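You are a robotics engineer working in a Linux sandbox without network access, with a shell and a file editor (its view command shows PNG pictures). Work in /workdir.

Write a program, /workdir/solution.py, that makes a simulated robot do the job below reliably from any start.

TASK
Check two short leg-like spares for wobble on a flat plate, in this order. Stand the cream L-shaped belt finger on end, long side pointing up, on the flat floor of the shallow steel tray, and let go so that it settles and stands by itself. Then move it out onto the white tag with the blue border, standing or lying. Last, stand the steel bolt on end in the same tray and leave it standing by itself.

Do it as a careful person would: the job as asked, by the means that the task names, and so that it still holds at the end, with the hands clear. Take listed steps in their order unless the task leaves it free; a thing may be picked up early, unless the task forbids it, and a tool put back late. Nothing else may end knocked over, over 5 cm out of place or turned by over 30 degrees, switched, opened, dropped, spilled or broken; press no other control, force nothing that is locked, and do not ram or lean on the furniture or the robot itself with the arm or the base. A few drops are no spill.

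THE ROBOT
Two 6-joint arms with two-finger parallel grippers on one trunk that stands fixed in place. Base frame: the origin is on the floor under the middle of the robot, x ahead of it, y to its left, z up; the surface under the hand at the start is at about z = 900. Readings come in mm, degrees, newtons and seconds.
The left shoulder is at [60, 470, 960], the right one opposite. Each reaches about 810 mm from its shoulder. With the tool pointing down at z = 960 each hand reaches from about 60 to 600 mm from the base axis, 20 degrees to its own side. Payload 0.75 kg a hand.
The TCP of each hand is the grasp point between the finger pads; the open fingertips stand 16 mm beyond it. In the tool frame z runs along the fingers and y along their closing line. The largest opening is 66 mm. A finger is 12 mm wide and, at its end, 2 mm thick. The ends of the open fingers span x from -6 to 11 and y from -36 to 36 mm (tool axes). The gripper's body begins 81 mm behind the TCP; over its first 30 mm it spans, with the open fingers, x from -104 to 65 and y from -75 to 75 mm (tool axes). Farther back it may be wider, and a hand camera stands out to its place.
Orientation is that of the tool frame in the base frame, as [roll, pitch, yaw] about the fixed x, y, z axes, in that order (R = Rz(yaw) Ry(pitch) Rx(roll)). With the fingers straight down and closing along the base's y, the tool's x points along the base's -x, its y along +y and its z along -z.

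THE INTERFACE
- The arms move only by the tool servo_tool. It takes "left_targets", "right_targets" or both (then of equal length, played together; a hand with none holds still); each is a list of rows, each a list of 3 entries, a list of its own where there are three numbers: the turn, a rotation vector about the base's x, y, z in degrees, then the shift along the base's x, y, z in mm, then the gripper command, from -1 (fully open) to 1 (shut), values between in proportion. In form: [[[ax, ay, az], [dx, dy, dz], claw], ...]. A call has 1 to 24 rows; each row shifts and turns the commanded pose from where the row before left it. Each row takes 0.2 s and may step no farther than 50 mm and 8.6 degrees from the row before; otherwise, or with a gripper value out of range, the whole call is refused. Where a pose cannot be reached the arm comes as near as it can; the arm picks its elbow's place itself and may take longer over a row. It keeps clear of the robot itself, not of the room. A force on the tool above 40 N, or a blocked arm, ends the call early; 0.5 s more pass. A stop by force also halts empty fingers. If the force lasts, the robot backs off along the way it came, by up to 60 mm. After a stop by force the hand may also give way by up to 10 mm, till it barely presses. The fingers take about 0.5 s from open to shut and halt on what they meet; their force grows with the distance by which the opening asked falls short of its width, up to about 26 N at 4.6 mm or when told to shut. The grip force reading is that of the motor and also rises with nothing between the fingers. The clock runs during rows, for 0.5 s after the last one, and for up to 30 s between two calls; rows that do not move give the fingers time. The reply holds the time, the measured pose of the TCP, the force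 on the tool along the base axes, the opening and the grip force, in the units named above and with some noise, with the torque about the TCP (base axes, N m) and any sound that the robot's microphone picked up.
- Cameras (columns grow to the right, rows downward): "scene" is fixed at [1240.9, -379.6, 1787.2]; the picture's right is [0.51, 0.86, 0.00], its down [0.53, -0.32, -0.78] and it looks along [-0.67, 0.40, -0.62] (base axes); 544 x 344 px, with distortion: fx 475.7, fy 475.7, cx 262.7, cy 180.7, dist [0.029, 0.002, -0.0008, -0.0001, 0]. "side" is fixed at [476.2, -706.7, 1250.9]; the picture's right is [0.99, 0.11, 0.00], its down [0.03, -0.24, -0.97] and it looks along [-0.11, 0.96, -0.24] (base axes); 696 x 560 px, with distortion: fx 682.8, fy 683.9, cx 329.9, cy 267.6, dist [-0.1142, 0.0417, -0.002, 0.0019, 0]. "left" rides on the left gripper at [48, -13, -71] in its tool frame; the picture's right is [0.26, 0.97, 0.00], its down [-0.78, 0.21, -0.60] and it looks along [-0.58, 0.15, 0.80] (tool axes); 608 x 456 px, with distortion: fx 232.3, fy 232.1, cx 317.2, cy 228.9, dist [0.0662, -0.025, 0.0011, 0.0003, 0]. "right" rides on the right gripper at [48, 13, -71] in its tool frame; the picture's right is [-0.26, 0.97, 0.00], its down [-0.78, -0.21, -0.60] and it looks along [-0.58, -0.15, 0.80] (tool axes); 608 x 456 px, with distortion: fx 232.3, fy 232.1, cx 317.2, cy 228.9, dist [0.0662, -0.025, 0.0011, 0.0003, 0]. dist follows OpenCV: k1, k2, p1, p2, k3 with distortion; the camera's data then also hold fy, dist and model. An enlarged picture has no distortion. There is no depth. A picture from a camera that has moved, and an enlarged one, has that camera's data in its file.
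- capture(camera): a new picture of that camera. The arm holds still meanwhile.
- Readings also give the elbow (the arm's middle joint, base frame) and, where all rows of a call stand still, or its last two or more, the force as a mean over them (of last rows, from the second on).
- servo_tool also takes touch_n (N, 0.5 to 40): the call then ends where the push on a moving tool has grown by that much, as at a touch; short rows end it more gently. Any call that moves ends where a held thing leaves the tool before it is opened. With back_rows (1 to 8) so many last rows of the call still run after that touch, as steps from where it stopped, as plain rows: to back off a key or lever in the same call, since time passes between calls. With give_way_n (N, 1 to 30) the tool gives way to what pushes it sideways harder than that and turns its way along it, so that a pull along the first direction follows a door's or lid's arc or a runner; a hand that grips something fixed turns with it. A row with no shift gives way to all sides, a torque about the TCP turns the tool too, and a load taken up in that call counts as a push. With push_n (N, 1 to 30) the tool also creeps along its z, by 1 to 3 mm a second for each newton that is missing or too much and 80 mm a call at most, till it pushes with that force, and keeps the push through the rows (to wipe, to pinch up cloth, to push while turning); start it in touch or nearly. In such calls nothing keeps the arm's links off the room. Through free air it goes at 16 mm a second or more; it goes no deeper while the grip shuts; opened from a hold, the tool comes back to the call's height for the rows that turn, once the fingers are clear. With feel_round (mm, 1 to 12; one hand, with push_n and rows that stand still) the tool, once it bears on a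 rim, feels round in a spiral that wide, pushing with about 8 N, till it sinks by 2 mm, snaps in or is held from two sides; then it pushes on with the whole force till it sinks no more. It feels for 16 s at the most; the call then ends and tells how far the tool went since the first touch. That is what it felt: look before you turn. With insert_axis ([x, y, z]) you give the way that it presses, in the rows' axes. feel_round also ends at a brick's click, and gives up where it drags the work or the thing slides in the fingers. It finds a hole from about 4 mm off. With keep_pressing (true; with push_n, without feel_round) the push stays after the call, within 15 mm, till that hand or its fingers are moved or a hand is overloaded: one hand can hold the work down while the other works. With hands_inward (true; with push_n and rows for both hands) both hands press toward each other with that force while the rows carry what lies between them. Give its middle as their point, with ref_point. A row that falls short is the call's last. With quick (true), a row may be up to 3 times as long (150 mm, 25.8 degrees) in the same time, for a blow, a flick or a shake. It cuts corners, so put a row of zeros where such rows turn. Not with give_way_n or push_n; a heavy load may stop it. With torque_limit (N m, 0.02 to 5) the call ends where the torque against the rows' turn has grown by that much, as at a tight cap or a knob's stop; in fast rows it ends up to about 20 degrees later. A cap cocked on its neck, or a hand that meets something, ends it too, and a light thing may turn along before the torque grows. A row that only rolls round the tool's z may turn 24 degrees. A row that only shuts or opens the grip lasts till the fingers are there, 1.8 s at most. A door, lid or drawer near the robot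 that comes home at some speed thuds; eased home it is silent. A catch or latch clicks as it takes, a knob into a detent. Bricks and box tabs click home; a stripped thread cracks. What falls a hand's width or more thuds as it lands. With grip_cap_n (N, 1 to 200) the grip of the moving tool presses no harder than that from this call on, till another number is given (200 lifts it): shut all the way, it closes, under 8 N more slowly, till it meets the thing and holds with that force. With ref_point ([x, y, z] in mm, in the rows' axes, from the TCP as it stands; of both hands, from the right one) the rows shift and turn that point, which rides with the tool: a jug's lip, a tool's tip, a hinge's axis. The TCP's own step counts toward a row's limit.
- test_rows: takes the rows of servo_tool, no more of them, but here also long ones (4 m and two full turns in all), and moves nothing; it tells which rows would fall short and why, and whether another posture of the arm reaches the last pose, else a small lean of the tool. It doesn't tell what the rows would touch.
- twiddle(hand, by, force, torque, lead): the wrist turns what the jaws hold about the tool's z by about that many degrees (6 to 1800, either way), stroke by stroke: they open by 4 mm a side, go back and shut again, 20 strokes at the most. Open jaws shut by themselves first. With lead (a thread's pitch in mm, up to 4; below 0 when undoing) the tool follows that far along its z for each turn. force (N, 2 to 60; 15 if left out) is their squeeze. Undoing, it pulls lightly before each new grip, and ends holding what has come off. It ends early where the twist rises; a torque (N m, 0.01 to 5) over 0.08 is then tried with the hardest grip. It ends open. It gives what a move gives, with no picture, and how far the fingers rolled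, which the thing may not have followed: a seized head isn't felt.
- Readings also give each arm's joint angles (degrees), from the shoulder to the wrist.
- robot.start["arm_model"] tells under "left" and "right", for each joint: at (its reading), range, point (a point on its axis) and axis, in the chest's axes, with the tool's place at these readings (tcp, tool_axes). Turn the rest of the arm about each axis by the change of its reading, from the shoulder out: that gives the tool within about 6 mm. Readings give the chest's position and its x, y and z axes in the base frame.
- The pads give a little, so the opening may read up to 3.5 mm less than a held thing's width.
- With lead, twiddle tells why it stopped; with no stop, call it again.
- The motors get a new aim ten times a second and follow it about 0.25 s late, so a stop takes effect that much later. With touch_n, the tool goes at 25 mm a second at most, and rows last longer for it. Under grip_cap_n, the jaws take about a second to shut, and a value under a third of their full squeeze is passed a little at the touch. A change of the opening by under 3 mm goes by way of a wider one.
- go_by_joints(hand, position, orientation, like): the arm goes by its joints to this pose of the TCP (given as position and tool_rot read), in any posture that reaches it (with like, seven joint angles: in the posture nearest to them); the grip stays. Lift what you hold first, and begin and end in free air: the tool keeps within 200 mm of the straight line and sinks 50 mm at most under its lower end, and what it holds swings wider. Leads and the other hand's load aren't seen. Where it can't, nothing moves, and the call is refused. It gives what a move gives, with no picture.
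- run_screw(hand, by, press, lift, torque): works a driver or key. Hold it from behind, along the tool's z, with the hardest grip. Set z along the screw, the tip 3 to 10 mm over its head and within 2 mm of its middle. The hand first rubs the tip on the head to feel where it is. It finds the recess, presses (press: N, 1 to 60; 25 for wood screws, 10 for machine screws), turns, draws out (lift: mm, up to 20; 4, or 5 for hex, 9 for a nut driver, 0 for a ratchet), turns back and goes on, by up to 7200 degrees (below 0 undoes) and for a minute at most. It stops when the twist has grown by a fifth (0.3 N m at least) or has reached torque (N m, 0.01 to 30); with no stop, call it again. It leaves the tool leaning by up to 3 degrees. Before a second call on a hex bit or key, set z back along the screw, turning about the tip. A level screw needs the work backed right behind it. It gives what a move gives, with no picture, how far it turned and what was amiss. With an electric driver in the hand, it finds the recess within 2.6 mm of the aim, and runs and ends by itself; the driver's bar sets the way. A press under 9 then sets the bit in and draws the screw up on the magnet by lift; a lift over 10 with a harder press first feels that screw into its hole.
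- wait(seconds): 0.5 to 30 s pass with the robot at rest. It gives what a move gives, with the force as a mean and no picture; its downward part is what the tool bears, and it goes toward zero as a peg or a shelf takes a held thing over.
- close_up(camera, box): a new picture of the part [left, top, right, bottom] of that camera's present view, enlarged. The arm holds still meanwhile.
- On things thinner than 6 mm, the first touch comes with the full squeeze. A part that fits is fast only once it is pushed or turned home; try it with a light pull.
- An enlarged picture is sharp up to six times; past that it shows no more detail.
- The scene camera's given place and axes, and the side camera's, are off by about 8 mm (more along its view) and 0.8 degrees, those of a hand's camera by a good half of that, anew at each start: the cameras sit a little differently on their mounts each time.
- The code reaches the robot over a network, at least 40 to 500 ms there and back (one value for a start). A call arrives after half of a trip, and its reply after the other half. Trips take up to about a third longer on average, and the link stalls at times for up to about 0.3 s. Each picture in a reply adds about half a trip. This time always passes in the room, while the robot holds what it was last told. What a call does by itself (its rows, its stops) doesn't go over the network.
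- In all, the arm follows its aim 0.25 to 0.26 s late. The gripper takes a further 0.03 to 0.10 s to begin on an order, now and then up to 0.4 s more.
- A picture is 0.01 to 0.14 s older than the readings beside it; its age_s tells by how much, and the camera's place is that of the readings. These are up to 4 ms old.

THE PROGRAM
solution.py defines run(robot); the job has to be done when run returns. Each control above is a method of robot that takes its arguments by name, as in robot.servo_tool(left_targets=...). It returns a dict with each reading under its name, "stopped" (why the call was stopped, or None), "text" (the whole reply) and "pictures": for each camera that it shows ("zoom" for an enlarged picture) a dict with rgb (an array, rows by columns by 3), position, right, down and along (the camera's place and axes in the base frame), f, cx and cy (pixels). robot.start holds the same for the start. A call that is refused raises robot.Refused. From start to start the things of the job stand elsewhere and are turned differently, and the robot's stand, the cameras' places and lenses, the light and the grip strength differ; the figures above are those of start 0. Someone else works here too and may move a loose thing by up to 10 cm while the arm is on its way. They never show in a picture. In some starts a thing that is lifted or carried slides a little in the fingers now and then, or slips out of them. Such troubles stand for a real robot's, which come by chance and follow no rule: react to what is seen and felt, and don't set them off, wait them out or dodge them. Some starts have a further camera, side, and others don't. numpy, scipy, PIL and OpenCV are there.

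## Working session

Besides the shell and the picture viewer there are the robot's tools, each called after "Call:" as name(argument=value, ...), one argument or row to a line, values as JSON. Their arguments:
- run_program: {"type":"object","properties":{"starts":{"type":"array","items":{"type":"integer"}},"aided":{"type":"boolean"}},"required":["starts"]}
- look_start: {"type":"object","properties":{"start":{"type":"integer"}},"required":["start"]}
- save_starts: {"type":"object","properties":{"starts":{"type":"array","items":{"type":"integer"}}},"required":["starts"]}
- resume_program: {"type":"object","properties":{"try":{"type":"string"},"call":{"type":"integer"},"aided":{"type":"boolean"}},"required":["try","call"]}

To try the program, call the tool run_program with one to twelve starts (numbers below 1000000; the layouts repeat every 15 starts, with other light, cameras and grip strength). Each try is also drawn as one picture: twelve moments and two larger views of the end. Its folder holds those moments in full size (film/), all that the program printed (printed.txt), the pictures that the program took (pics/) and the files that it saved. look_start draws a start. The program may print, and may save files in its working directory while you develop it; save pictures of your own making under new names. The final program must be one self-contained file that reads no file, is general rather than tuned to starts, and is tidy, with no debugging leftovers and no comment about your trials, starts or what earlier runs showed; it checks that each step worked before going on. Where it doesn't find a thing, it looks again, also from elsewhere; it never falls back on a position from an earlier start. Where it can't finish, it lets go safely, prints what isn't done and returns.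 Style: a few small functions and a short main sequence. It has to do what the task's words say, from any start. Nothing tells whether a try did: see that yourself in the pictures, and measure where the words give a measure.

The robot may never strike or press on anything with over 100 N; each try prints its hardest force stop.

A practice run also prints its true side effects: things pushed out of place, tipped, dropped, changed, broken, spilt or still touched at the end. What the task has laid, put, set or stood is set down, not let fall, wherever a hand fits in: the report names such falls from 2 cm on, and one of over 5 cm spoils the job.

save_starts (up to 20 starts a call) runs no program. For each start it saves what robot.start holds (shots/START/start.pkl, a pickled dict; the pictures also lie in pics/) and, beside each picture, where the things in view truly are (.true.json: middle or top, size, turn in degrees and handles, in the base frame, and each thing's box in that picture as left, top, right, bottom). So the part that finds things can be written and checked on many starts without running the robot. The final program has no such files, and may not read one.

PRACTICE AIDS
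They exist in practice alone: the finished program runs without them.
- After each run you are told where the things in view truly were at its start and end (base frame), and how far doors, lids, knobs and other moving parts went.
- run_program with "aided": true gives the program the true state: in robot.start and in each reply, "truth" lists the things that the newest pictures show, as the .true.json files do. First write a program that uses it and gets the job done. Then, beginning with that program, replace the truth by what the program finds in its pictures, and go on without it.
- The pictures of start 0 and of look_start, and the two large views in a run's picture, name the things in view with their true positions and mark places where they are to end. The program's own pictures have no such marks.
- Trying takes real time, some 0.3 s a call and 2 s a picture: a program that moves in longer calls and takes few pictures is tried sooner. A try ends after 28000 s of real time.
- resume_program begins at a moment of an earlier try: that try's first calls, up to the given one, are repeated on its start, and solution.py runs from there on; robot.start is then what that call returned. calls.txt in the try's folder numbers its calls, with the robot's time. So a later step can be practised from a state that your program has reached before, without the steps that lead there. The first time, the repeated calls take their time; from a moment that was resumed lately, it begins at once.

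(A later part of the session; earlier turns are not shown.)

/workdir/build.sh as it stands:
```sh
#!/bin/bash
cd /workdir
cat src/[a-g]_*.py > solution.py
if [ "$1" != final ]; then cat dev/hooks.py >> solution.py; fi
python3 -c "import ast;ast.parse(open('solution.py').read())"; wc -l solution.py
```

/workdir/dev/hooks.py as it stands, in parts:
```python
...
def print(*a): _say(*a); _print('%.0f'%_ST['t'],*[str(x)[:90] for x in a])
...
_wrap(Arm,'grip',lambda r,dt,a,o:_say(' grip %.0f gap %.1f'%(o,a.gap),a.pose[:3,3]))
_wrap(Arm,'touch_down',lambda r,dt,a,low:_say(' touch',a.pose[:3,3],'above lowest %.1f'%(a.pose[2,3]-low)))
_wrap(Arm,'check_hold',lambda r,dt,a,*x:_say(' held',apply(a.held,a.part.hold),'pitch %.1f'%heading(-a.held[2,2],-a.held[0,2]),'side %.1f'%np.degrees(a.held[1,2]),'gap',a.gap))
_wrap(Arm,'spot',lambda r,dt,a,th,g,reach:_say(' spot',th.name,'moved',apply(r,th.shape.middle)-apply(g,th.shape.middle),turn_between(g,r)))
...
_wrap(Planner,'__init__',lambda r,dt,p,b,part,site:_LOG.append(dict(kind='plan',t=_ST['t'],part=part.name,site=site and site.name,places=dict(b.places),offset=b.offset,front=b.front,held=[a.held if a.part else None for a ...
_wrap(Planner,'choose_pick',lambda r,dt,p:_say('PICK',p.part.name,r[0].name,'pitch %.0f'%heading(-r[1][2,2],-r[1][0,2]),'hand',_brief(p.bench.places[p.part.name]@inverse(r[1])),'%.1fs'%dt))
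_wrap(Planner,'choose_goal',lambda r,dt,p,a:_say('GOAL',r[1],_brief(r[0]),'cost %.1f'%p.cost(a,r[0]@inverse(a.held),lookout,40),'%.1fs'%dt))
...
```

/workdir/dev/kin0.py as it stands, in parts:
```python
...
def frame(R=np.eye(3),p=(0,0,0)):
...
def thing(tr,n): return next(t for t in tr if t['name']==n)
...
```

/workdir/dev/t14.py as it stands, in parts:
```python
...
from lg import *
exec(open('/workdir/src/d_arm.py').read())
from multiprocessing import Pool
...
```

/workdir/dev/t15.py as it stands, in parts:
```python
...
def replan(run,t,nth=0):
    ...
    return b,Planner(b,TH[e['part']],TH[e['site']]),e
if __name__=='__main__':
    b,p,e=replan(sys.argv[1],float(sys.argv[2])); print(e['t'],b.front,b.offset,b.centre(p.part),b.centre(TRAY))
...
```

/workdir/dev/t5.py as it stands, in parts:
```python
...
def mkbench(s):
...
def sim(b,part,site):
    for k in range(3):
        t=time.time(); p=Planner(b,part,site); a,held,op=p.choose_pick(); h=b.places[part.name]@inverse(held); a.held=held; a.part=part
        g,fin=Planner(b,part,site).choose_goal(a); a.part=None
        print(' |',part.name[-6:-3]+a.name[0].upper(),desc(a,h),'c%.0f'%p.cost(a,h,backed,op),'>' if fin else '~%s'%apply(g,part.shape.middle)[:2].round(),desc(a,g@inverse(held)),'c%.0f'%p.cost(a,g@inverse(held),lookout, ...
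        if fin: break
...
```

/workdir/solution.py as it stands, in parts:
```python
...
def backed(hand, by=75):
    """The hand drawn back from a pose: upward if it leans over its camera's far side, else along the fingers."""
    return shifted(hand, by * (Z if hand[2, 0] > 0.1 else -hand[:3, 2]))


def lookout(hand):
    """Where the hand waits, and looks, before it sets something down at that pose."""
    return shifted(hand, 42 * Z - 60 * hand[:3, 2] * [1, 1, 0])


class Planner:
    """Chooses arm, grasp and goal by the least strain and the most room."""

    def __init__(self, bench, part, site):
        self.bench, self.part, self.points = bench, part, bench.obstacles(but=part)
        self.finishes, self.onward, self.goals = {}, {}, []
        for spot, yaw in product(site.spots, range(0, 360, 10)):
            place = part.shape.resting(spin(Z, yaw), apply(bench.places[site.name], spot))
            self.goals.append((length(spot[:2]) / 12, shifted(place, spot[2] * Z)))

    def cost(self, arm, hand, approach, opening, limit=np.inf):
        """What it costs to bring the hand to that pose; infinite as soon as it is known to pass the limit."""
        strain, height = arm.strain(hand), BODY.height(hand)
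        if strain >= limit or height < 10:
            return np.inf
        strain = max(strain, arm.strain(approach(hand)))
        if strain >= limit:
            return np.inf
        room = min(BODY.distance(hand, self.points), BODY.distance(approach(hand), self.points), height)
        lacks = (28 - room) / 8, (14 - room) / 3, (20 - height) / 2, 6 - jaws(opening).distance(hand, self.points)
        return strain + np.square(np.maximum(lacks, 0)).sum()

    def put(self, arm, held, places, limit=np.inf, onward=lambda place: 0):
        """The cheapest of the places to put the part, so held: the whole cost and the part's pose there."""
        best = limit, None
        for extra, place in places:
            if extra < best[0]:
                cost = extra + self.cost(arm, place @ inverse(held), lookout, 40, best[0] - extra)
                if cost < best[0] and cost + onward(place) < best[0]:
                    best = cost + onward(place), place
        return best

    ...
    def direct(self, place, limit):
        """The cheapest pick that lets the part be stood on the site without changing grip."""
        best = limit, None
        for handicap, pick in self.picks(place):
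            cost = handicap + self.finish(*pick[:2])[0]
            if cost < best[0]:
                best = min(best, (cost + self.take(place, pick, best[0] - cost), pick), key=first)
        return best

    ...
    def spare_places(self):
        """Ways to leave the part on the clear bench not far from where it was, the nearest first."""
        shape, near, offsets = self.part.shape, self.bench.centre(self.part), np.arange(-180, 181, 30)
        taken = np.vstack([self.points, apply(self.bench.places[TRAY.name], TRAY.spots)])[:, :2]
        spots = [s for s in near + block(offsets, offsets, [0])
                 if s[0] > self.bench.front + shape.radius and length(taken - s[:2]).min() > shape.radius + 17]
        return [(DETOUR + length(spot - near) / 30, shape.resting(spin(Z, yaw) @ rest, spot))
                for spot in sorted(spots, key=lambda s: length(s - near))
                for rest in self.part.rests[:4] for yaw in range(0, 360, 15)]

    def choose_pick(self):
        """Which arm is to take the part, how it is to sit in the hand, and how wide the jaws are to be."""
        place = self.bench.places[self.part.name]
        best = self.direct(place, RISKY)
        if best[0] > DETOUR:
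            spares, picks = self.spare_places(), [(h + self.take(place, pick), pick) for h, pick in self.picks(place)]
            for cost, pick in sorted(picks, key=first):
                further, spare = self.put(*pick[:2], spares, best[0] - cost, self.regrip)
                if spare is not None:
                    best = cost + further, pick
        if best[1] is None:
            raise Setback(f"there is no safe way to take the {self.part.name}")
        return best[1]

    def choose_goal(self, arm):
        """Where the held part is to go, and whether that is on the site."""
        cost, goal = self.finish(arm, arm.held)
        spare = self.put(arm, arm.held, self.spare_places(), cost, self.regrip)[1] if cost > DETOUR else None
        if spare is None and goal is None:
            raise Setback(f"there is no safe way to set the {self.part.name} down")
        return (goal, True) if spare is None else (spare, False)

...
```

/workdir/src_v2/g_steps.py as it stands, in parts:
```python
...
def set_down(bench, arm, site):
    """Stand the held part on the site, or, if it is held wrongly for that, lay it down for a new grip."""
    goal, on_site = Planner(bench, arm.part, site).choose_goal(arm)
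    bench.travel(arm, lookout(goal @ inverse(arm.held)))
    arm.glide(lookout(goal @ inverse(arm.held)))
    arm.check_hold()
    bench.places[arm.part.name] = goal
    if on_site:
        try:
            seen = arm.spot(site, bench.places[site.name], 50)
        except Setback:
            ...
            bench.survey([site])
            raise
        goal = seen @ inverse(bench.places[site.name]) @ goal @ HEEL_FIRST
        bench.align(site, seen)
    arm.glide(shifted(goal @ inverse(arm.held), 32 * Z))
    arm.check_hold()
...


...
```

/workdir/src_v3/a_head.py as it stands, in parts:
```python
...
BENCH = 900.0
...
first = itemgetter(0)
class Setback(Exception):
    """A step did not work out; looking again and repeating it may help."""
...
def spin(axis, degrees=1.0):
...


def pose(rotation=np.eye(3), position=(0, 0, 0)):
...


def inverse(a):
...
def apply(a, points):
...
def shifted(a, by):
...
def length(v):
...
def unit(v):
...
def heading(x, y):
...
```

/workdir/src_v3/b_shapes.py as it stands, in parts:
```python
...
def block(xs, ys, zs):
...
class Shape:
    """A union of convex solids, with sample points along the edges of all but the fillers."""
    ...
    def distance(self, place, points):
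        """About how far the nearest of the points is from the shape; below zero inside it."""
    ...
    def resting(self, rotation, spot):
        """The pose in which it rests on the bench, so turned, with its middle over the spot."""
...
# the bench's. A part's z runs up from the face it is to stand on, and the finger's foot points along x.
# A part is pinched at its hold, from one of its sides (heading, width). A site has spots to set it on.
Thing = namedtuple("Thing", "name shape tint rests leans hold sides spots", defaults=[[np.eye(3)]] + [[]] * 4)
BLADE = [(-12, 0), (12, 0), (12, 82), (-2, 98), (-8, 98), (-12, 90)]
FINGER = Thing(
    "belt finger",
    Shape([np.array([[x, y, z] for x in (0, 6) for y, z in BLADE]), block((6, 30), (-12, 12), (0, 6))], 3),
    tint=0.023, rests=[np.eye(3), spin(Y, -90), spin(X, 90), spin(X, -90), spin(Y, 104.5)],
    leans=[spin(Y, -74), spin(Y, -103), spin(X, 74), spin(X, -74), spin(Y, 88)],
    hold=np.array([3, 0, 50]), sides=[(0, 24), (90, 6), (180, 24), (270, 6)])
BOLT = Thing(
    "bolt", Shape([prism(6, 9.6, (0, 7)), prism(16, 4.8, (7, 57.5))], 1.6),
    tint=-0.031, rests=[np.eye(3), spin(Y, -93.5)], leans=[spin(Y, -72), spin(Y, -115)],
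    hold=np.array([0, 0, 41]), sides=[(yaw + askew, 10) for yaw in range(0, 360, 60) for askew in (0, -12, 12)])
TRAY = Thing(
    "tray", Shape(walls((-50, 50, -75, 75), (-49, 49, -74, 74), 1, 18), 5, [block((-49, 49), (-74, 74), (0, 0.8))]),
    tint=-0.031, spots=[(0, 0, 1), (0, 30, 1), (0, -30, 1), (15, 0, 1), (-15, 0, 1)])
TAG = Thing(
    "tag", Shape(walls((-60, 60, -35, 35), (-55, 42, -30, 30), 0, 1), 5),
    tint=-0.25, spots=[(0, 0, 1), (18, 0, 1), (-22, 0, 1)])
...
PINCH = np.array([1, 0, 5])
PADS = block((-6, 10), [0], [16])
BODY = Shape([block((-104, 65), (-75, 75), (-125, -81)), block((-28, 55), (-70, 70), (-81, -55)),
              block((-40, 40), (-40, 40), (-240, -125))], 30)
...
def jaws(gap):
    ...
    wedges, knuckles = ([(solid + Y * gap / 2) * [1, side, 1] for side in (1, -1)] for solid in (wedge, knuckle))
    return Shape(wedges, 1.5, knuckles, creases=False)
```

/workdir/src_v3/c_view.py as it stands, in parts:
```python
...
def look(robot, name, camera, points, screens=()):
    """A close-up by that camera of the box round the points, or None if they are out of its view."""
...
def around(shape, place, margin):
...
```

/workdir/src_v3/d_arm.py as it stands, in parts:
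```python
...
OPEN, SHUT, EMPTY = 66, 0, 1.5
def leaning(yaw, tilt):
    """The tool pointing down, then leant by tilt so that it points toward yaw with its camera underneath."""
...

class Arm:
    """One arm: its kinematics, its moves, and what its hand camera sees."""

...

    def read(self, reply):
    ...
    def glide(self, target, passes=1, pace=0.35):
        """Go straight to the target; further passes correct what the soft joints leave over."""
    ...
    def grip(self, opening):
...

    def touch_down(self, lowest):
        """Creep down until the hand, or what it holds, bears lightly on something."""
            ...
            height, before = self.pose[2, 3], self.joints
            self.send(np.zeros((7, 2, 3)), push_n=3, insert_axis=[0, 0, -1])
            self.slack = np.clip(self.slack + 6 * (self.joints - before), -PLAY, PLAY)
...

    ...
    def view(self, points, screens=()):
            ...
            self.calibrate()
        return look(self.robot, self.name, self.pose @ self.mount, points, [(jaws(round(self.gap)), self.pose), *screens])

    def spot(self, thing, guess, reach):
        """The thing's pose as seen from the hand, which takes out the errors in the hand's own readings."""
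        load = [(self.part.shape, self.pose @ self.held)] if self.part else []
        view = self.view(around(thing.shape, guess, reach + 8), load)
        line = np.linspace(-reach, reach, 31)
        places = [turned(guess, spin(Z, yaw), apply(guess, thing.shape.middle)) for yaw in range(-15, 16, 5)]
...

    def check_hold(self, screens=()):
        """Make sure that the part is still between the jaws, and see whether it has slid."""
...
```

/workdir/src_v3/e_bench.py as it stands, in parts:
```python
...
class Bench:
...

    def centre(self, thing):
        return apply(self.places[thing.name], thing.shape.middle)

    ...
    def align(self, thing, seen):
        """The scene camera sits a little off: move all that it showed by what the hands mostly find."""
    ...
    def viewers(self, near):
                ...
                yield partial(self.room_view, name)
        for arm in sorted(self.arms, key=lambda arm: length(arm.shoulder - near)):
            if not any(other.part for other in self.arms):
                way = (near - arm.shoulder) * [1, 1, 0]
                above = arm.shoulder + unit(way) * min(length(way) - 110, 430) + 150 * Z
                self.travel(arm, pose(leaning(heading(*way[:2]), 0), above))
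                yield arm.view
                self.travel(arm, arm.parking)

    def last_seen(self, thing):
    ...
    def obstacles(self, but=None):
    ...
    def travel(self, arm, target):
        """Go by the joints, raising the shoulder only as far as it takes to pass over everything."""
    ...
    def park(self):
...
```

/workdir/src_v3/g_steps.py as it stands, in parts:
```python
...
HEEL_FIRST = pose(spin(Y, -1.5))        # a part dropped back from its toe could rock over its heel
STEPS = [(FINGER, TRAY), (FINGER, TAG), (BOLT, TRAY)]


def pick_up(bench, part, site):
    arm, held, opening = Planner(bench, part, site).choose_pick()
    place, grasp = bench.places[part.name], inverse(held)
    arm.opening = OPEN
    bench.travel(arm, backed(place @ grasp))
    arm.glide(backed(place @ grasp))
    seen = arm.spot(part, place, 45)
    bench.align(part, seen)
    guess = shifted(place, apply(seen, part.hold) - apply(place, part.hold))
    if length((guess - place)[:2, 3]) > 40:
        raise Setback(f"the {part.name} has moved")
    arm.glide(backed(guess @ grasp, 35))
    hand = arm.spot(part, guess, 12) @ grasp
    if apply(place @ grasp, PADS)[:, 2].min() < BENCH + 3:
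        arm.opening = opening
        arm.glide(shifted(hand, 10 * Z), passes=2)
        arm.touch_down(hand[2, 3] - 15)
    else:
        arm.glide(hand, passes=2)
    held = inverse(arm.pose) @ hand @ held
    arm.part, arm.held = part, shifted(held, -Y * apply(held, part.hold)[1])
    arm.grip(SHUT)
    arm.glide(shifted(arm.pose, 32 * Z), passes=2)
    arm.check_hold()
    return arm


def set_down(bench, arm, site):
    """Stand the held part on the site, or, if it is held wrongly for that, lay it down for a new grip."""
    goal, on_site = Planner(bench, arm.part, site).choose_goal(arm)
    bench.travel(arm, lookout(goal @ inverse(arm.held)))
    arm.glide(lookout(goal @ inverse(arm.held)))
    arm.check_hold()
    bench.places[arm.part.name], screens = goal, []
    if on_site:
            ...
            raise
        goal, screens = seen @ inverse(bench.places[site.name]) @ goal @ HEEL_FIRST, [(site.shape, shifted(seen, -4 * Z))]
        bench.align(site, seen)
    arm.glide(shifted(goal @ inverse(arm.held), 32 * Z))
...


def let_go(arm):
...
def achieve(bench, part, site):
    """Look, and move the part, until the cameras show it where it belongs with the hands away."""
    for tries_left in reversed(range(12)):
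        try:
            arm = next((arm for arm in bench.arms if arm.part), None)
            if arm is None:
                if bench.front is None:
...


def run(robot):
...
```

```bash
cd /workdir && grep -h " grip 0 gap" runs/01[2-5]*/trace.txt | awk '{for(i=1;i<=NF;i++) if($i=="gap") print $(i+1)}' | sort -n | uniq -c | tr '\n' ';'; echo
python dev/t5.py 0 1 2 3 4 5 6 7 8 9 10 11 12 13 14 > dev/t5_before.txt 2>&1; cut -c1-330 dev/t5_before.txt
python - <<'E'
import re
def sub(f,a,b):
    s=open(f).read(); assert s.count(a)==1,(f,a,s.count(a)); open(f,'w').write(s.replace(a,b))
# shapes
sub('src/b_shapes.py','''# A part is pinched at its hold, from one of its sides (heading, width). A site has spots to set it on.
Thing = namedtuple("Thing", "name shape tint rests leans hold sides spots", defaults=[[np.eye(3)]] + [[]] * 4)
''','''# A site has spots to set a part on.
Thing = namedtuple("Thing", "name shape tint rests leans spots", defaults=[[np.eye(3)], [], []])
''')
sub('src/b_shapes.py','''spin(X, -74), spin(Y, 88)],
    hold=np.array([3, 0, 50]), sides=[(0, 24), (90, 6), (180, 24), (270, 6)])''','''spin(X, -74), spin(Y, 88)])''')
sub('src/b_shapes.py','''spin(Y, -115)],
    hold=np.array([0, 0, 41]), sides=[(yaw + askew, 10) for yaw in range(0, 360, 60) for askew in (0, -12, 12)])''','''spin(Y, -115)])''')
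sub('src/b_shapes.py','''PADS = block((-6, 10), [0], [16])
''','')
sub('src/b_shapes.py','''    return Shape(wedges, 1.5, knuckles, creases=False)
''','''    return Shape(wedges, 1.5, knuckles, creases=False)


@lru_cache
def bite(gap):
    """The jaws with all that they would close on."""
    return Shape([jaws(gap).corners], 30, [block((-22, 26), (-48 - gap / 2, 48 + gap / 2), (-66, -36))])


def tip_height(hand, gap):
    """How far the lowest corner of the pads is above the bench."""
    return apply(hand, block((-6, 10), (-gap / 2, gap / 2), [16]))[:, 2].min() - BENCH
''')
# arm
sub('src/d_arm.py','''class Arm:
''','''def upward(hand):
    """The direction nearest to up in which the hand can move without the jaws shifting sideways."""
    return unit(Z - hand[2, 1] * hand[:3, 1])


class Arm:
''')
sub('src/d_arm.py','''    def touch_down(self, lowest):''','''    def touch_down(self, lowest, way=-Z):''')
sub('src/d_arm.py','''insert_axis=[0, 0, -1])''','''insert_axis=way.tolist())''')
sub('src/d_arm.py','''        return look(self.robot, self.name, self.pose @ self.mount, points, [(jaws(round(self.gap)), self.pose), *screens])
''','''        screens = [(jaws(round(self.gap)), self.pose), *screens]
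        return look(self.robot, self.name, self.pose @ self.mount, points, screens)

    def view_past_load(self, points):
        return self.view(points, [(self.part.shape, self.pose @ self.held)] if self.part else [])
''')
sub('src/d_arm.py','''        load = [(self.part.shape, self.pose @ self.held)] if self.part else []
        view = self.view(around(thing.shape, guess, reach + 8), load)
''','''        view = self.view_past_load(around(thing.shape, guess, reach + 8))
''')
# bench
sub('src/e_bench.py','''        for arm in sorted(self.arms, key=lambda arm: length(arm.shoulder - near)):
            if not any(other.part for other in self.arms):
                way = (near - arm.shoulder) * [1, 1, 0]
                above = arm.shoulder + unit(way) * min(length(way) - 110, 430) + 150 * Z
                self.travel(arm, pose(leaning(heading(*way[:2]), 0), above))
                yield arm.view
                self.travel(arm, arm.parking)
''','''        for arm in [self.holder()] if self.holder() else sorted(self.arms, key=lambda a: length(a.shoulder - near)):
            way = (near - arm.shoulder) * [1, 1, 0]
            above = arm.shoulder + unit(way) * min(length(way) - 110, 430) + 150 * Z
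            self.travel(arm, pose(leaning(heading(*way[:2]), 0), above))
            yield arm.view_past_load
            self.park()
''')
sub('src/e_bench.py','''    def centre(self, thing):''','''    def holder(self):
        return next((arm for arm in self.arms if arm.part), None)

    def centre(self, thing):''')
sub('src/g_steps.py','''            arm = next((arm for arm in bench.arms if arm.part), None)
''','''            arm = bench.holder()
''')
E
cat > src/f_plan.py <<'E'
# ---------------------------------------------------------------- planning

DETOUR = 8      # the cost of laying a part down to take it again another way
RISKY = 60      # plans that cost this much are not begun

# Where a part can be pinched: a handicap, the point, the width there, the headings that the hand may point in,
# and how far the jaws' line is banked. The later ones are for a part that lies against or across the tray's rim.
HOLDS = {
    FINGER.name: [(handicap + 2 * (width < 8), (3, 0, z), width, yaws, 0) for handicap, z in ((0, 50), (4, 72), (5, 25))
                  for width, yaws in ((24, (0, 180)), (6, (90, 270)))] + [(5, (20, 0, 3), 6, (90, 180, 270), 90)],
    BOLT.name: [(handicap, (0, 0, z), 9.6, range(0, 360, 12), 0) for handicap, z in ((0, 41), (4, 50), (5, 20))]
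    + [(9, (0, 0, 28.75), 57.5, range(0, 360, 90), 90)]}
Pick = namedtuple("Pick", "arm held width opening")


@lru_cache
def pinches(name):
    """Each way to pinch the part, in columns: handicap, width, opening and the hand's pose in the part's frame."""
    rows = [(handicap + tight, width, min(round(width + play), OPEN),
             pose(spin(Z, yaw) @ spin(X, bank) @ leaning(0, tilt) @ spin(Z, roll), point) @ pose(position=-PINCH))
            for handicap, point, width, yaws, bank in HOLDS[name] for tight, play in ((0, 22), (5, 10))
            for yaw, tilt, roll in product(yaws, (36, 48, 54, 60, 66, 90, 105, 120, 135), (0, 180))]
    return [np.array(column) for column in zip(*rows)]


def backed(hand, by=75):
    """The hand drawn back from a pose: upward if it leans over its camera's far side, else along the fingers."""
    return shifted(hand, by * (upward(hand) if hand[2, 0] > 0.1 else -hand[:3, 2]))


def lookout(hand):
    """Where the hand waits, and looks, before it sets something down at that pose."""
    return shifted(hand, 42 * Z - 60 * hand[:3, 2] * [1, 1, 0])


class Planner:
    """Chooses arm, grasp and goal by the least strain and the most room."""

    def __init__(self, bench, part, site):
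        self.bench, self.part, self.points = bench, part, bench.obstacles(but=part)
        self.finishes, self.onward, self.goals = {}, {}, []
        for spot, yaw in product(site.spots, range(0, 360, 10)):
            place = part.shape.resting(spin(Z, yaw), apply(bench.places[site.name], spot))
            self.goals.append((length(spot[:2]) / 12, shifted(place, spot[2] * Z)))

    def cost(self, arm, hand, approach, opening, limit=np.inf):
        """What it costs to bring the hand to that pose; infinite as soon as it is known to pass the limit."""
        strain, height = arm.strain(hand), BODY.height(hand)
        if strain >= limit or height < 10:
            return np.inf
        strain = max(strain, arm.strain(approach(hand)))
        if strain >= limit:
            return np.inf
        room = min(BODY.distance(hand, self.points), BODY.distance(approach(hand), self.points), height)
        lacks = np.maximum([(28 - room) / 8, (14 - room) / 3, (20 - height) / 2], 0)
        rub = max(6 - bite(opening).distance(hand, self.points), 0)
        return strain + lacks @ lacks + min(rub ** 2, 20 + 2 * rub)

    def put(self, arm, held, places, limit=np.inf, onward=lambda place: 0):
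        """The cheapest of the places to put the part, so held: the whole cost and the part's pose there."""
        best = limit, None
        for extra, place in places:
            if extra < best[0]:
                cost = extra + self.cost(arm, place @ inverse(held), lookout, 40, best[0] - extra)
                if cost < best[0] and cost + onward(place) < best[0]:
                    best = cost + onward(place), place
        return best

    def finish(self, arm, held):
        key = arm.name, tuple(np.round(held / [0.05, 0.05, 0.05, 4]).ravel())
        if key not in self.finishes:
            self.finishes[key] = self.put(arm, held, self.goals)
        return self.finishes[key]

    def picks(self, place):
        """The pinches from above that are level enough for both pads to reach the part, by rising handicap."""
        handicaps, widths, openings, grasps = pinches(self.part.name)
        hands = place @ grasps
        banks, heights = np.abs(hands[:, 2, 1]), hands[:, 2] @ [*PINCH, 1] - BENCH
        usable = np.flatnonzero((hands[:, 2, 2] < -0.3) & (banks < 0.55) & (banks * openings / 2 < heights))
        for handicap, i in sorted(zip((handicaps + 20 * banks)[usable], usable)):
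            hand = shifted(hands[i], hands[i, :3, 2] * max(-tip_height(hands[i], openings[i]), 0) / hands[i, 2, 2])
            for arm in self.bench.arms:
                yield handicap, Pick(arm, inverse(hand) @ place, widths[i], openings[i])

    def take(self, place, pick, limit=np.inf):
        return self.cost(pick.arm, place @ inverse(pick.held), backed, pick.opening, limit)

    def direct(self, place, limit):
        """The cheapest pick that lets the part be stood on the site without changing grip."""
        best = limit, None
        for handicap, pick in self.picks(place):
            if handicap >= best[0]:
                break
            cost = handicap + self.take(place, pick, best[0] - handicap)
            if cost < best[0]:
                best = min(best, (cost + self.finish(pick.arm, pick.held)[0], pick), key=first)
        return best

    def regrip(self, place):
        if place.tobytes() not in self.onward:
            self.onward[place.tobytes()] = self.direct(place, RISKY)[0]
        return self.onward[place.tobytes()]

    def spare_places(self):
        """Ways to leave the part on the clear bench not far from where it was, the nearest first."""
        shape, near, offsets = self.part.shape, self.bench.centre(self.part), np.arange(-180, 181, 30)
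        taken = np.vstack([self.points, apply(self.bench.places[TRAY.name], TRAY.spots)])[:, :2]
        spots = [s for s in near + block(offsets, offsets, [0])
                 if s[0] > self.bench.front + shape.radius and length(taken - s[:2]).min() > shape.radius + 17]
        return [(DETOUR + length(spot - near) / 30, shape.resting(spin(Z, yaw) @ rest, spot))
                for spot in sorted(spots, key=lambda s: length(s - near))
                for rest in self.part.rests[:4] for yaw in range(0, 360, 15)]

    def choose_pick(self):
        """Which arm is to take the part, how it is to sit in the hand, and how wide the jaws are to be."""
        place = self.bench.places[self.part.name]
        best = self.direct(place, RISKY)
        if best[0] > DETOUR:
            spares, picks = self.spare_places(), [(h + self.take(place, pick), pick) for h, pick in self.picks(place)]
            for cost, pick in sorted(picks, key=first)[:40]:
                further, spare = self.put(pick.arm, pick.held, spares, best[0] - cost, self.regrip)
                if spare is not None:
                    best = cost + further, pick
        if best[1] is None:
            raise Setback(f"there is no safe way to take the {self.part.name}")
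        return best[1]

    def choose_goal(self, arm):
        """Where the held part is to go, and whether that is on the site."""
        cost, goal = self.finish(arm, arm.held)
        spare = self.put(arm, arm.held, self.spare_places(), cost, self.regrip)[1] if cost > DETOUR else None
        if spare is None and goal is None:
            raise Setback(f"there is no safe way to set the {self.part.name} down")
        return (goal, True) if spare is None else (spare, False)

E
sed -i 's/a,held,op=p.choose_pick()/a,held,_,op=p.choose_pick()/' dev/t5.py
(time python dev/t5.py 0 1 2 3 4 5 6 7 8 9 10 11 12 13 14) 2>&1 | cut -c1-330
```

```text
      9 0.0;      3 4.8;      1 8.0;      5 8.2;     20 8.3;     28 8.4;      9 8.5;      1 8.6;      2 11.1;      1 21.9;     14 22.7;     16 22.8;     20 22.9;     12 23.0;      3 23.2;

 0 315.0 | finL t 36 e 71 w 50 c7 > t-54 e 81 w 72 c0 1s | finL t 54 e 81 w 70 c2 > t 54 e 67 w 26 c1 1s | bL t 12 e102 w 56 c0 ~[420. 250.] t 12 e 90 w 78 c0 8s | bL t-33 e117 w 47 c0 > t 60 e101 w 52 c0 3s
 1 315.0 | finL t 36 e 71 w 50 c7 > t-54 e 81 w 72 c0 1s | finL t 48 e 79 w 69 c1 > t 48 e 78 w 30 c0 2s | bL t 12 e102 w 56 c0 ~[420. 250.] t 12 e 90 w 78 c0 9s | bL t-33 e117 w 47 c0 > t 60 e101 w 52 c0 3s
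 2 315.0 | finR t-24 e 80 w 89 c0 > t 66 e102 w 54 c1 1s | finR t 60 e 99 w 51 c1 > t 60 e 69 w 25 c1 1s | bL t 27 e 72 w 62 c0 ~[360.  50.] t 27 e 70 w 77 c1 9s | bR t-33 e 83 w 38 c1 > t 60 e 93 w 63 c0 3s
 3 365.0 | finR t-24 e 66 w 93 c6 > t 66 e 95 w 50 c0 1s | finR t 54 e 88 w 47 c0 > t 54 e 67 w 45 c1 2s | bL t 42 e 74 w 53 c1 ~[410.  20.] t 42 e 75 w 58 c1 14s | bR t-27 e 74 w 49 c3 > t 66 e 88 w 61 c1 3s
 4 315.0 | finL t 36 e 71 w 50 c7 > t-54 e 81 w 72 c0 1s | finL t 48 e 79 w 69 c1 > t 48 e 64 w 33 c2 1s | bL t-12 e102 w 56 c1 ~[420. 250.] t-12 e 88 w 81 c0 10s | bL t-33 e127 w 26 c1 > t 60 e101 w 52 c0 3s
 5 315.0 | finR t-24 e 90 w 84 c0 > t 66 e113 w 51 c1 1s | finR t 36 e 96 w 49 c0 > t 36 e 72 w 41 c0 2s | bL t 42 e 68 w 60 c1 ~[390.   0.] t 42 e 85 w 42 c1 12s | bR t-28 e 78 w 53 c2 > t 66 e107 w 62 c1 3s
 6 315.0 | finR t-24 e 90 w 84 c0 > t 66 e113 w 51 c1 1s | finR t 48 e103 w 44 c0 > t 48 e 71 w 33 c0 1s | bL t 42 e 68 w 60 c1 ~[360. -30.] t 42 e 84 w 39 c0 11s | bR t-28 e 91 w 48 c2 > t 66 e107 w 62 c1 4s
 7 315.0 | finL t 36 e 71 w 50 c7 > t-54 e 81 w 72 c0 1s | finL t 48 e 79 w 69 c1 > t 48 e 69 w 27 c0 1s | bL t 12 e102 w 56 c0 ~[420. 250.] t 12 e 91 w 76 c0 9s | bL t-33 e111 w 56 c0 > t 60 e101 w 52 c0 3s
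 8 365.0 | finR t-24 e 77 w 87 c1 > t 66 e106 w 46 c1 1s | finR t 54 e 99 w 41 c0 > t 54 e 64 w 28 c1 1s | bL t 42 e 57 w 61 c5 ~[410. -30.] t 42 e 73 w 46 c0 12s | bR t-28 e 81 w 54 c2 > t 66 e100 w 57 c1 3s
 9 315.0 | finL t 36 e 71 w 50 c7 > t-54 e 81 w 72 c0 1s | finL t 48 e 79 w 69 c1 > t 48 e 78 w 30 c0 2s | bL t 12 e102 w 56 c0 ~[420. 250.] t 12 e 90 w 78 c0 9s | bL t-33 e117 w 47 c0 > t 60 e101 w 52 c0 3s
10 315.0 | finR t-24 e 80 w 89 c0 > t 66 e102 w 54 c1 1s | finR t 60 e 99 w 51 c1 > t 60 e 67 w 22 c2 1s | bL t 27 e 72 w 62 c0 ~[360.  50.] t 27 e 70 w 77 c1 13s | bR t-33 e 83 w 38 c1 > t 60 e 93 w 63 c0 4s
11 315.0 | finL t 36 e 71 w 50 c7 > t-54 e 81 w 72 c0 1s | finL t 48 e 79 w 69 c1 > t 48 e 69 w 28 c0 2s | bL t  3 e 90 w 73 c1 ~[420. 250.] t  3 e100 w 64 c0 11s | bL t-33 e117 w 47 c0 > t 60 e101 w 52 c0 3s
12 315.0 | finR t-24 e 80 w 89 c0 > t 66 e102 w 54 c1 1s | finR t 54 e 96 w 49 c0 > t 54 e 68 w 29 c1 2s | bL t 27 e 72 w 62 c0 ~[360.  50.] t 27 e 70 w 77 c1 13s | bR t-33 e 83 w 38 c1 > t 60 e 93 w 63 c0 3s
13 315.0 | finL t 36 e 71 w 50 c7 > t-54 e 81 w 72 c0 1s | finL t 54 e 81 w 70 c2 > t 54 e 68 w 25 c1 1s | bL t-12 e102 w 56 c1 ~[420. 250.] t-12 e 88 w 80 c0 9s | bL t-33 e124 w 34 c0 > t 60 e101 w 52 c0 3s
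14 315.0 | finR t-24 e 80 w 89 c0 > t 66 e102 w 54 c1 1s | finR t 54 e 96 w 49 c0 > t 54 e 68 w 27 c1 2s | bL t 27 e 72 w 62 c0 ~[360.  50.] t 27 e 70 w 77 c1 14s | bR t-33 e 83 w 38 c1 > t 60 e 93 w 63 c0 3s
Still running in the background as job /tmp/bash_jobs.1000/b8e03072adf4 (pid 5807).
```

```bash
cd /workdir; J=/tmp/bash_jobs.1000/b8e03072adf4; ls $J; cat $J/rc 2>/dev/null; tail -n +17 $J/stdout | cut -c1-330; cat $J/stderr | tail; ps aux | grep "t5.py" | grep -v grep; diff -rq src src_v3
```

```text
pid
stderr
stdout
waiter
14 315.0 | finR t-24 e 80 w 89 c0 > t 66 e102 w 54 c1 1s | finR t 54 e 96 w 49 c0 > t 54 e 68 w 27 c1 2s | bL t 27 e 72 w 62 c0 ~[360.  50.] t 27 e 70 w 77 c1 14s | bR t-33 e 83 w 38 c1 > t 60 e 93 w 63 c0 3s
Files src/b_shapes.py and src_v3/b_shapes.py differ
Files src/d_arm.py and src_v3/d_arm.py differ
Files src/e_bench.py and src_v3/e_bench.py differ
Files src/f_plan.py and src_v3/f_plan.py differ
Files src/g_steps.py and src_v3/g_steps.py differ
```

```bash
cd /workdir && kill -- -$(cat /tmp/bash_jobs.1000/b8e03072adf4/pid); nproc; python - <<'E'
def sub(f,a,b):
    s=open(f).read(); assert s.count(a)==1,(f,a,s.count(a)); open(f,'w').write(s.replace(a,b))
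f='src/f_plan.py'
sub(f,'''RISKY = 60      # plans that cost this much are not begun
''','''RISKY = 60      # plans that cost this much are not begun
PLAIN = 3.5     # a part on the clear bench needs no pinch with a greater handicap
''')
sub(f,'''    def direct(self, place, limit):
        """The cheapest pick that lets the part be stood on the site without changing grip."""
        best = limit, None
        for handicap, pick in self.picks(place):
            if handicap >= best[0]:
                break
''','''    def direct(self, place, oddest):
        """The cheapest pick that lets the part be stood on the site without changing grip."""
        best = RISKY, None
        for handicap, pick in self.picks(place):
            if handicap >= min(best[0], oddest):
                break
''')
sub(f,'''self.direct(place, RISKY)[0]''','''self.direct(place, PLAIN)[0]''')
E
cat > dev/t18.py <<'E'
import sys; sys.path.insert(0,'/workdir/dev')
from t5 import *
import cProfile,pstats
b=mkbench(int(sys.argv[1])); sim(b,FINGER,TRAY); sim(b,FINGER,TAG); print()
cProfile.run('sim(b,BOLT,TRAY)','/tmp/prof'); print(); pstats.Stats('/tmp/prof').sort_stats('cumtime').print_stats(16)
E
timeout 300 python dev/t18.py 2 2>&1 | cut -c1-170 | grep -v '^$'
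```

```text
2
 | finR t-24 e 80 w 89 c0 > t 66 e102 w 54 c1 0s | finR t 60 e 99 w 51 c1 > t 60 e 69 w 25 c1 0s
 | bL t 27 e 72 w 62 c0 ~[360.  50.] t 27 e 70 w 77 c1 10s | bR t-33 e 83 w 38 c1 > t 60 e 93 w 63 c0 0s
Wed Dec 23 14:22:22 2026    /tmp/prof
         5579904 function calls (5579866 primitive calls) in 10.730 seconds
   Ordered by: cumulative time
   List reduced from 195 to 16 due to restriction <16>
   ncalls  tottime  percall  cumtime  percall filename:lineno(function)
        1    0.000    0.000   10.729   10.729 {built-in method builtins.exec}
        1    0.000    0.000   10.729   10.729 <string>:1(<module>)
        1    0.001    0.001   10.729   10.729 /workdir/dev/t5.py:28(sim)
  182/146    0.084    0.000    9.248    0.063 <string>:790(put)
    37064    0.086    0.000    9.029    0.000 <string>:777(cost)
      219    0.022    0.000    8.750    0.040 <string>:820(direct)
        2    0.001    0.001    7.540    3.770 <string>:846(choose_pick)
    40768    0.140    0.000    5.157    0.000 <string>:475(strain)
      294    0.002    0.000    5.063    0.017 <string>:831(regrip)
    40772    0.735    0.000    4.920    0.000 <string>:466(solve)
     9976    0.025    0.000    4.358    0.000 <string>:817(take)
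     1612    0.022    0.000    4.175    0.003 <string>:800(finish)
     9192    0.900    0.000    3.319    0.000 <string>:149(distance)
        2    0.000    0.000    3.135    1.568 <string>:860(choose_goal)
   140113    0.133    0.000    2.818    0.000 <string>:61(length)
```

```bash
cd /workdir && python - <<'E'
s=open('src/g_steps.py').read()
a=s.index('def pick_up'); b=s.index('def set_down')
s=s[:a]+'''def pick_up(bench, part, site):
    arm, held, width, opening = Planner(bench, part, site).choose_pick()
    place, grasp = bench.places[part.name], inverse(held)
    point = apply(grasp, PINCH)
    arm.opening = OPEN
    bench.travel(arm, backed(place @ grasp))
    arm.glide(backed(place @ grasp))
    seen = arm.spot(part, place, 45)
    bench.align(part, seen)
    guess = shifted(place, apply(seen, point) - apply(place, point))
    if length((guess - place)[:2, 3]) > 40:
        raise Setback(f"the {part.name} has moved")
    arm.glide(backed(guess @ grasp, 35))
    hand = arm.spot(part, guess, 12) @ grasp
    height = tip_height(place @ grasp, opening)
    if height < 24:
        arm.opening = opening
        arm.glide(shifted(hand, 10 * upward(hand)), passes=2)
    if height < 3:
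        arm.touch_down(hand[2, 3] - 15, -upward(hand))
    else:
        arm.glide(hand, passes=2)
    held = inverse(arm.pose) @ hand @ held
    arm.part, arm.held = part, shifted(held, -Y * apply(held, point)[1])
    arm.grip(SHUT)
    if not max(width - 5, EMPTY) < arm.gap < width + 0.5:
        let_go(arm)
        raise Setback(f"the jaws did not close on the {part.name} as planned")
    arm.glide(shifted(arm.pose, 32 * Z), passes=2)
    arm.check_hold()
    return arm


'''+s[b:]
s=s.replace('''        goal, screens = seen @ inverse(bench.places[site.name]) @ goal @ HEEL_FIRST, [(site.shape, shifted(seen, -4 * Z))]
''','''        goal = seen @ inverse(bench.places[site.name]) @ goal @ HEEL_FIRST
        screens = [(site.shape, shifted(seen, -4 * Z))]
''')
s=s.replace("reversed(range(12))","reversed(range(TRIES))").replace('''STEPS = [''','''TRIES = 14
STEPS = [''')
open('src/g_steps.py','w').write(s)
h=open('dev/hooks.py').read()
h=h.replace("lambda r,dt,a,low:","lambda r,dt,a,low,*w:").replace("apply(a.held,a.part.hold)","apply(inverse(a.held),PINCH)")
h=h.replace("""'pitch %.0f'%heading(-r[1][2,2],-r[1][0,2]),'hand',""","""'pitch %.0f'%heading(-r[1][2,2],-r[1][0,2]),'at',apply(inverse(r[1]),PINCH),'w%.0f o%.0f'%r[2:],'take %.0f'%p.take(p.bench.places[p.part.name],r),'hand',""")
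open('dev/hooks.py','w').write(h)
E
(timeout 500 python dev/t5.py 0 1 2 3 4 5 6 7 > /tmp/a.txt 2>&1 &  timeout 500 python dev/t5.py 8 9 10 11 12 13 14 > /tmp/b.txt 2>&1; wait); cat /tmp/a.txt /tmp/b.txt | grep . | sed -E 's/ [0-9]+s//g' > /tmp/after.txt; grep . dev/t5_before.txt | sed -E 's/ [0-9]+s//g' > /tmp/before.txt; diff /tmp/before.txt /tmp/after.txt | grep '^>' | cut -c1-260; grep -o ' [0-9]*s' /tmp/a.txt /tmp/b.txt -h | sort -n | tail -3
cat > dev/t17.py <<'E'
import sys; sys.path.insert(0,'/workdir/dev')
from t15 import *
np.set_printoptions(precision=2,suppress=True,linewidth=200)
def show(run,t):
    b,p,e=replan(run,t); pl=b.places[p.part.name]; t0=time.time()
    try: k=p.choose_pick()
    except Setback as x: print(run,x); return
    hand=pl@inverse(k.held); print(run,e['t'],p.part.name,k.arm.name,'at',apply(inverse(k.held),PINCH),k.width,k.opening,'z',hand[:3,2],'bank %.2f'%hand[2,1],'take %.1f'%p.take(pl,k),'bite %.1f'%bite(k.opening).distance(hand,p.points),'fin %.1f'%p.finish(k.arm,k.held)[0],'%.0fs'%(time.time()-t0))
if __name__=='__main__':
    for a in sys.argv[1:]: r,t=a.split(':'); show(r,float(t))
E
timeout 300 python dev/t17.py 015_start60:170 015_start63:125 015_start68:600
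```

```text
>  0 315.0 | finL t 30 e 70 w 55 c2 > t-60 e 82 w 74 c0 | finL t 54 e 81 w 70 c2 > t 54 e 67 w 26 c1 | bL t 12 e102 w 56 c0 ~[420. 250.] t 12 e 90 w 78 c0 | bL t-33 e117 w 47 c0 > t 60 e101 w 52 c0
>  1 315.0 | finL t 30 e 70 w 55 c2 > t-60 e 82 w 74 c0 | finL t 48 e 79 w 69 c1 > t 48 e 78 w 30 c0 | bL t 12 e102 w 56 c0 ~[420. 250.] t 12 e 90 w 78 c0 | bL t-33 e117 w 47 c0 > t 60 e101 w 52 c0
>  4 315.0 | finL t 30 e 70 w 55 c2 > t-60 e 82 w 74 c0 | finL t 48 e 79 w 69 c1 > t 48 e 64 w 33 c2 | bL t-12 e102 w 56 c1 ~[420. 250.] t-12 e 88 w 81 c0 | bL t-33 e127 w 26 c1 > t 60 e101 w 52 c0
>  7 315.0 | finL t 30 e 70 w 55 c2 > t-60 e 82 w 74 c0 | finL t 48 e 79 w 69 c1 > t 48 e 69 w 27 c0 | bL t 12 e102 w 56 c0 ~[420. 250.] t 12 e 91 w 76 c0 | bL t-33 e111 w 56 c0 > t 60 e101 w 52 c0
>  9 315.0 | finL t 30 e 70 w 55 c2 > t-60 e 82 w 74 c0 | finL t 48 e 79 w 69 c1 > t 48 e 78 w 30 c0 | bL t 12 e102 w 56 c0 ~[420. 250.] t 12 e 90 w 78 c0 | bL t-33 e117 w 47 c0 > t 60 e101 w 52 c0
> 11 315.0 | finL t 30 e 70 w 55 c2 > t-60 e 82 w 74 c0 | finL t 48 e 79 w 69 c1 > t 48 e 69 w 28 c0 | bL t  3 e 90 w 73 c1 ~[420. 250.] t  3 e100 w 64 c0 | bL t-33 e117 w 47 c0 > t 60 e101 w 52 c0
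> 13 315.0 | finL t 30 e 70 w 55 c2 > t-60 e 82 w 74 c0 | finL t 54 e 81 w 70 c2 > t 54 e 68 w 25 c1 | bL t-12 e102 w 56 c1 ~[420. 250.] t-12 e 88 w 80 c0 | bL t-33 e124 w 34 c0 > t 60 e101 w 52 c0
 15s
 16s
 19s
015_start60 172.1 belt finger left at [20.  0.  3.] 6 28 z [ 0.45  0.34 -0.82] bank -0.29 take 1.3 bite 29.0 fin inf 9s
015_start63 129.1 belt finger right at [ 8.22 -0.   23.6 ] 24 46 z [ 0.5  -0.06 -0.86] bank 0.01 take 2.5 bite 14.3 fin inf 3s
015_start68 616.3 bolt right at [ 9.88  8.89 28.75] 57.5 66 z [ 0.6   0.3  -0.74] bank 0.09 take 12.3 bite 3.1 fin inf 3s
```

```bash
cd /workdir && python - <<'E'
def sub(f,a,b):
    s=open(f).read(); assert s.count(a)==1,(f,a,s.count(a)); open(f,'w').write(s.replace(a,b))
f='src/f_plan.py'
sub(f,"((0, 50), (4, 72), (5, 25))","((0, 56), (7, 78), (7, 26))")
sub(f,"[(5, (20, 0, 3)","[(7, (20, 0, 3)")
sub(f,"((0, 41), (4, 50), (5, 20))","((0, 44), (6, 52), (6, 20))")
sub(f,'''            hand = shifted(hands[i], hands[i, :3, 2] * max(-tip_height(hands[i], openings[i]), 0) / hands[i, 2, 2])
''','''            hand = shifted(hands[i], upward(hands[i]) * max(-tip_height(hands[i], openings[i]), 0))
''')
E
(timeout 500 python dev/t5.py 0 1 2 3 4 5 6 7 > /tmp/a.txt 2>&1 &  timeout 500 python dev/t5.py 8 9 10 11 12 13 14 > /tmp/b.txt 2>&1; wait); cat /tmp/a.txt /tmp/b.txt | grep . | sed -E 's/ [0-9]+s//g' > /tmp/after.txt; diff /tmp/before.txt /tmp/after.txt | grep '^>' | cut -c1-260
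timeout 300 python dev/t17.py 015_start60:170 015_start63:125 015_start68:600
cat > dev/rain.py <<'E'

# ======== development faults: drop each part several times round the tray
_run2=run
def run(robot):
    global TRIES
    TRIES=24
    seed=int(abs(robot.start['left_position'][0])*10); rng=np.random.default_rng(seed); left={FINGER.name:DROPS[0],BOLT.name:DROPS[1]}
    _sd=set_down
    def sd(b,arm,site):
        goal,on=Planner(b,arm.part,site).choose_goal(arm)
        if on and left[arm.part.name]:
            hand=lookout(goal@inverse(arm.held))
            for _ in range(40):
                to=b.centre(TRAY)+[rng.uniform(-62,66),rng.uniform(-90,90),0]
                T=shifted(hand,(to-apply(hand@arm.held,arm.part.shape.middle))*[1,1,0])
                if arm.strain(T)<12 and BODY.distance(T,b.obstacles(but=arm.part))>20: break
            else: return _sd(b,arm,site)
            left[arm.part.name]-=1
            b.travel(arm,T); print('DROP',arm.part.name,(to-b.centre(TRAY))[:2].round()); arm.grip(50); arm.grip(SHUT); arm.check_hold()
        _sd(b,arm,site)
    globals()['set_down']=sd
    _run2(robot)
E
./build.sh; echo "DROPS=(3,3)" >> solution.py; cat dev/rain.py >> solution.py; python -c "import ast; ast.parse(open('solution.py').read())"
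```

```text
>  0 315.0 | finL t 36 e 70 w 50 c7 > t-54 e 81 w 71 c1 | finL t 54 e 81 w 70 c1 > t 54 e 66 w 27 c1 | bL t 12 e101 w 56 c0 ~[420. 250.] t 12 e 91 w 77 c0 | bL t-33 e117 w 47 c0 > t 60 e101 w 52 c0
>  1 315.0 | finL t 36 e 70 w 50 c7 > t-54 e 81 w 71 c1 | finL t 48 e 79 w 70 c0 > t 48 e 77 w 31 c0 | bL t-12 e102 w 56 c1 ~[420. 250.] t-12 e 91 w 77 c0 | bL t-33 e117 w 47 c0 > t 60 e101 w 52 c0
>  2 315.0 | finR t-24 e 79 w 89 c0 > t 66 e102 w 54 c1 | finR t 60 e 98 w 51 c1 > t 60 e 69 w 25 c1 | bL t 27 e 71 w 62 c0 ~[360.  50.] t 27 e 70 w 76 c1 | bR t-33 e 83 w 38 c1 > t 60 e101 w 52 c0
>  3 365.0 | finR t-24 e 66 w 93 c6 > t 66 e 95 w 50 c0 | finR t 60 e 91 w 47 c0 > t 60 e 71 w 44 c1 | bL t 42 e 72 w 53 c1 ~[410.  20.] t 42 e 74 w 58 c1 | bR t-27 e 74 w 49 c3 > t 66 e 88 w 61 c2
>  4 315.0 | finL t 36 e 70 w 50 c7 > t-54 e 81 w 71 c1 | finL t 54 e 81 w 70 c1 > t 54 e 63 w 27 c2 | bL t-12 e102 w 56 c1 ~[420. 250.] t-12 e 89 w 81 c0 | bL t-33 e127 w 26 c1 > t 60 e101 w 52 c0
>  5 315.0 | finR t-24 e 89 w 84 c0 > t 66 e113 w 51 c1 | finR t 36 e 95 w 50 c0 > t 36 e 72 w 42 c0 | bL t 42 e 66 w 60 c1 ~[390.   0.] t 42 e 74 w 56 c1 | bR t-27 e 83 w 45 c2 > t 66 e107 w 62 c2
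>  6 315.0 | finR t-24 e 89 w 84 c0 > t 66 e113 w 51 c1 | finR t 48 e103 w 45 c0 > t 48 e 73 w 29 c0 | bL t 42 e 66 w 60 c1 ~[360. -30.] t 42 e 81 w 40 c0 | bR t-28 e 91 w 48 c2 > t 66 e107 w 62 c2
>  7 315.0 | finL t 36 e 70 w 50 c7 > t-54 e 81 w 71 c1 | finL t 54 e 81 w 70 c1 > t 54 e 66 w 25 c1 | bL t 12 e101 w 56 c0 ~[420. 250.] t 12 e 92 w 75 c0 | bL t-33 e111 w 56 c0 > t 60 e101 w 52 c0
>  8 365.0 | finR t-24 e 77 w 87 c1 > t 66 e106 w 46 c1 | finR t 54 e 98 w 42 c0 > t 54 e 64 w 28 c1 | bL t 42 e 55 w 61 c7 ~[410. -30.] t 42 e 70 w 46 c1 | bR t-28 e 80 w 54 c2 > t 66 e100 w 57 c2
>  9 315.0 | finL t 36 e 70 w 50 c7 > t-54 e 81 w 71 c1 | finL t 48 e 79 w 70 c0 > t 48 e 78 w 31 c0 | bL t 12 e101 w 56 c0 ~[420. 250.] t 12 e 91 w 77 c0 | bL t-33 e117 w 47 c0 > t 60 e101 w 52 c0
> 10 315.0 | finR t-24 e 79 w 89 c0 > t 66 e102 w 54 c1 | finR t 60 e 98 w 51 c1 > t 60 e 66 w 23 c2 | bL t 27 e 71 w 62 c0 ~[360.  50.] t 27 e 70 w 76 c1 | bR t-33 e 83 w 38 c1 > t 60 e101 w 52 c0
> 11 315.0 | finL t 36 e 70 w 50 c7 > t-54 e 81 w 71 c1 | finL t 48 e 79 w 70 c0 > t 48 e 68 w 29 c0 | bL t  3 e 89 w 73 c1 ~[420. 250.] t  3 e100 w 64 c0 | bL t-33 e117 w 47 c0 > t 60 e101 w 52 c0
> 12 315.0 | finR t-24 e 79 w 89 c0 > t 66 e102 w 54 c1 | finR t 54 e 95 w 50 c0 > t 54 e 68 w 29 c0 | bL t 27 e 71 w 62 c0 ~[360.  50.] t 27 e 70 w 76 c1 | bR t-33 e 83 w 38 c1 > t 60 e101 w 52 c0
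> 13 315.0 | finL t 36 e 70 w 50 c7 > t-54 e 81 w 71 c1 | finL t 54 e 81 w 70 c1 > t 54 e 68 w 26 c1 | bL t-12 e102 w 56 c1 ~[420. 250.] t-12 e 89 w 80 c0 | bL t-33 e124 w 34 c0 > t 60 e101 w 52 c0
> 14 315.0 | finR t-24 e 79 w 89 c0 > t 66 e102 w 54 c1 | finR t 54 e 95 w 50 c0 > t 54 e 67 w 28 c1 | bL t 27 e 71 w 62 c0 ~[360.  50.] t 27 e 70 w 76 c1 | bR t-33 e 83 w 38 c1 > t 60 e101 w 52 c0
015_start60 172.1 belt finger left at [20.  0.  3.] 6 28 z [ 0.45  0.34 -0.82] bank -0.29 take 1.3 bite 29.0 fin inf 8s
015_start63 129.1 belt finger right at [ 7.26  0.   27.15] 24 46 z [ 0.5  -0.06 -0.86] bank 0.01 take 3.2 bite 13.6 fin inf 3s
015_start68 616.3 bolt right at [ 7.11 -0.   43.36] 9.6 32 z [-0.2   0.54 -0.82] bank 0.00 take 52.1 bite -8.9 fin 0.5 3s
1043 solution.py
```

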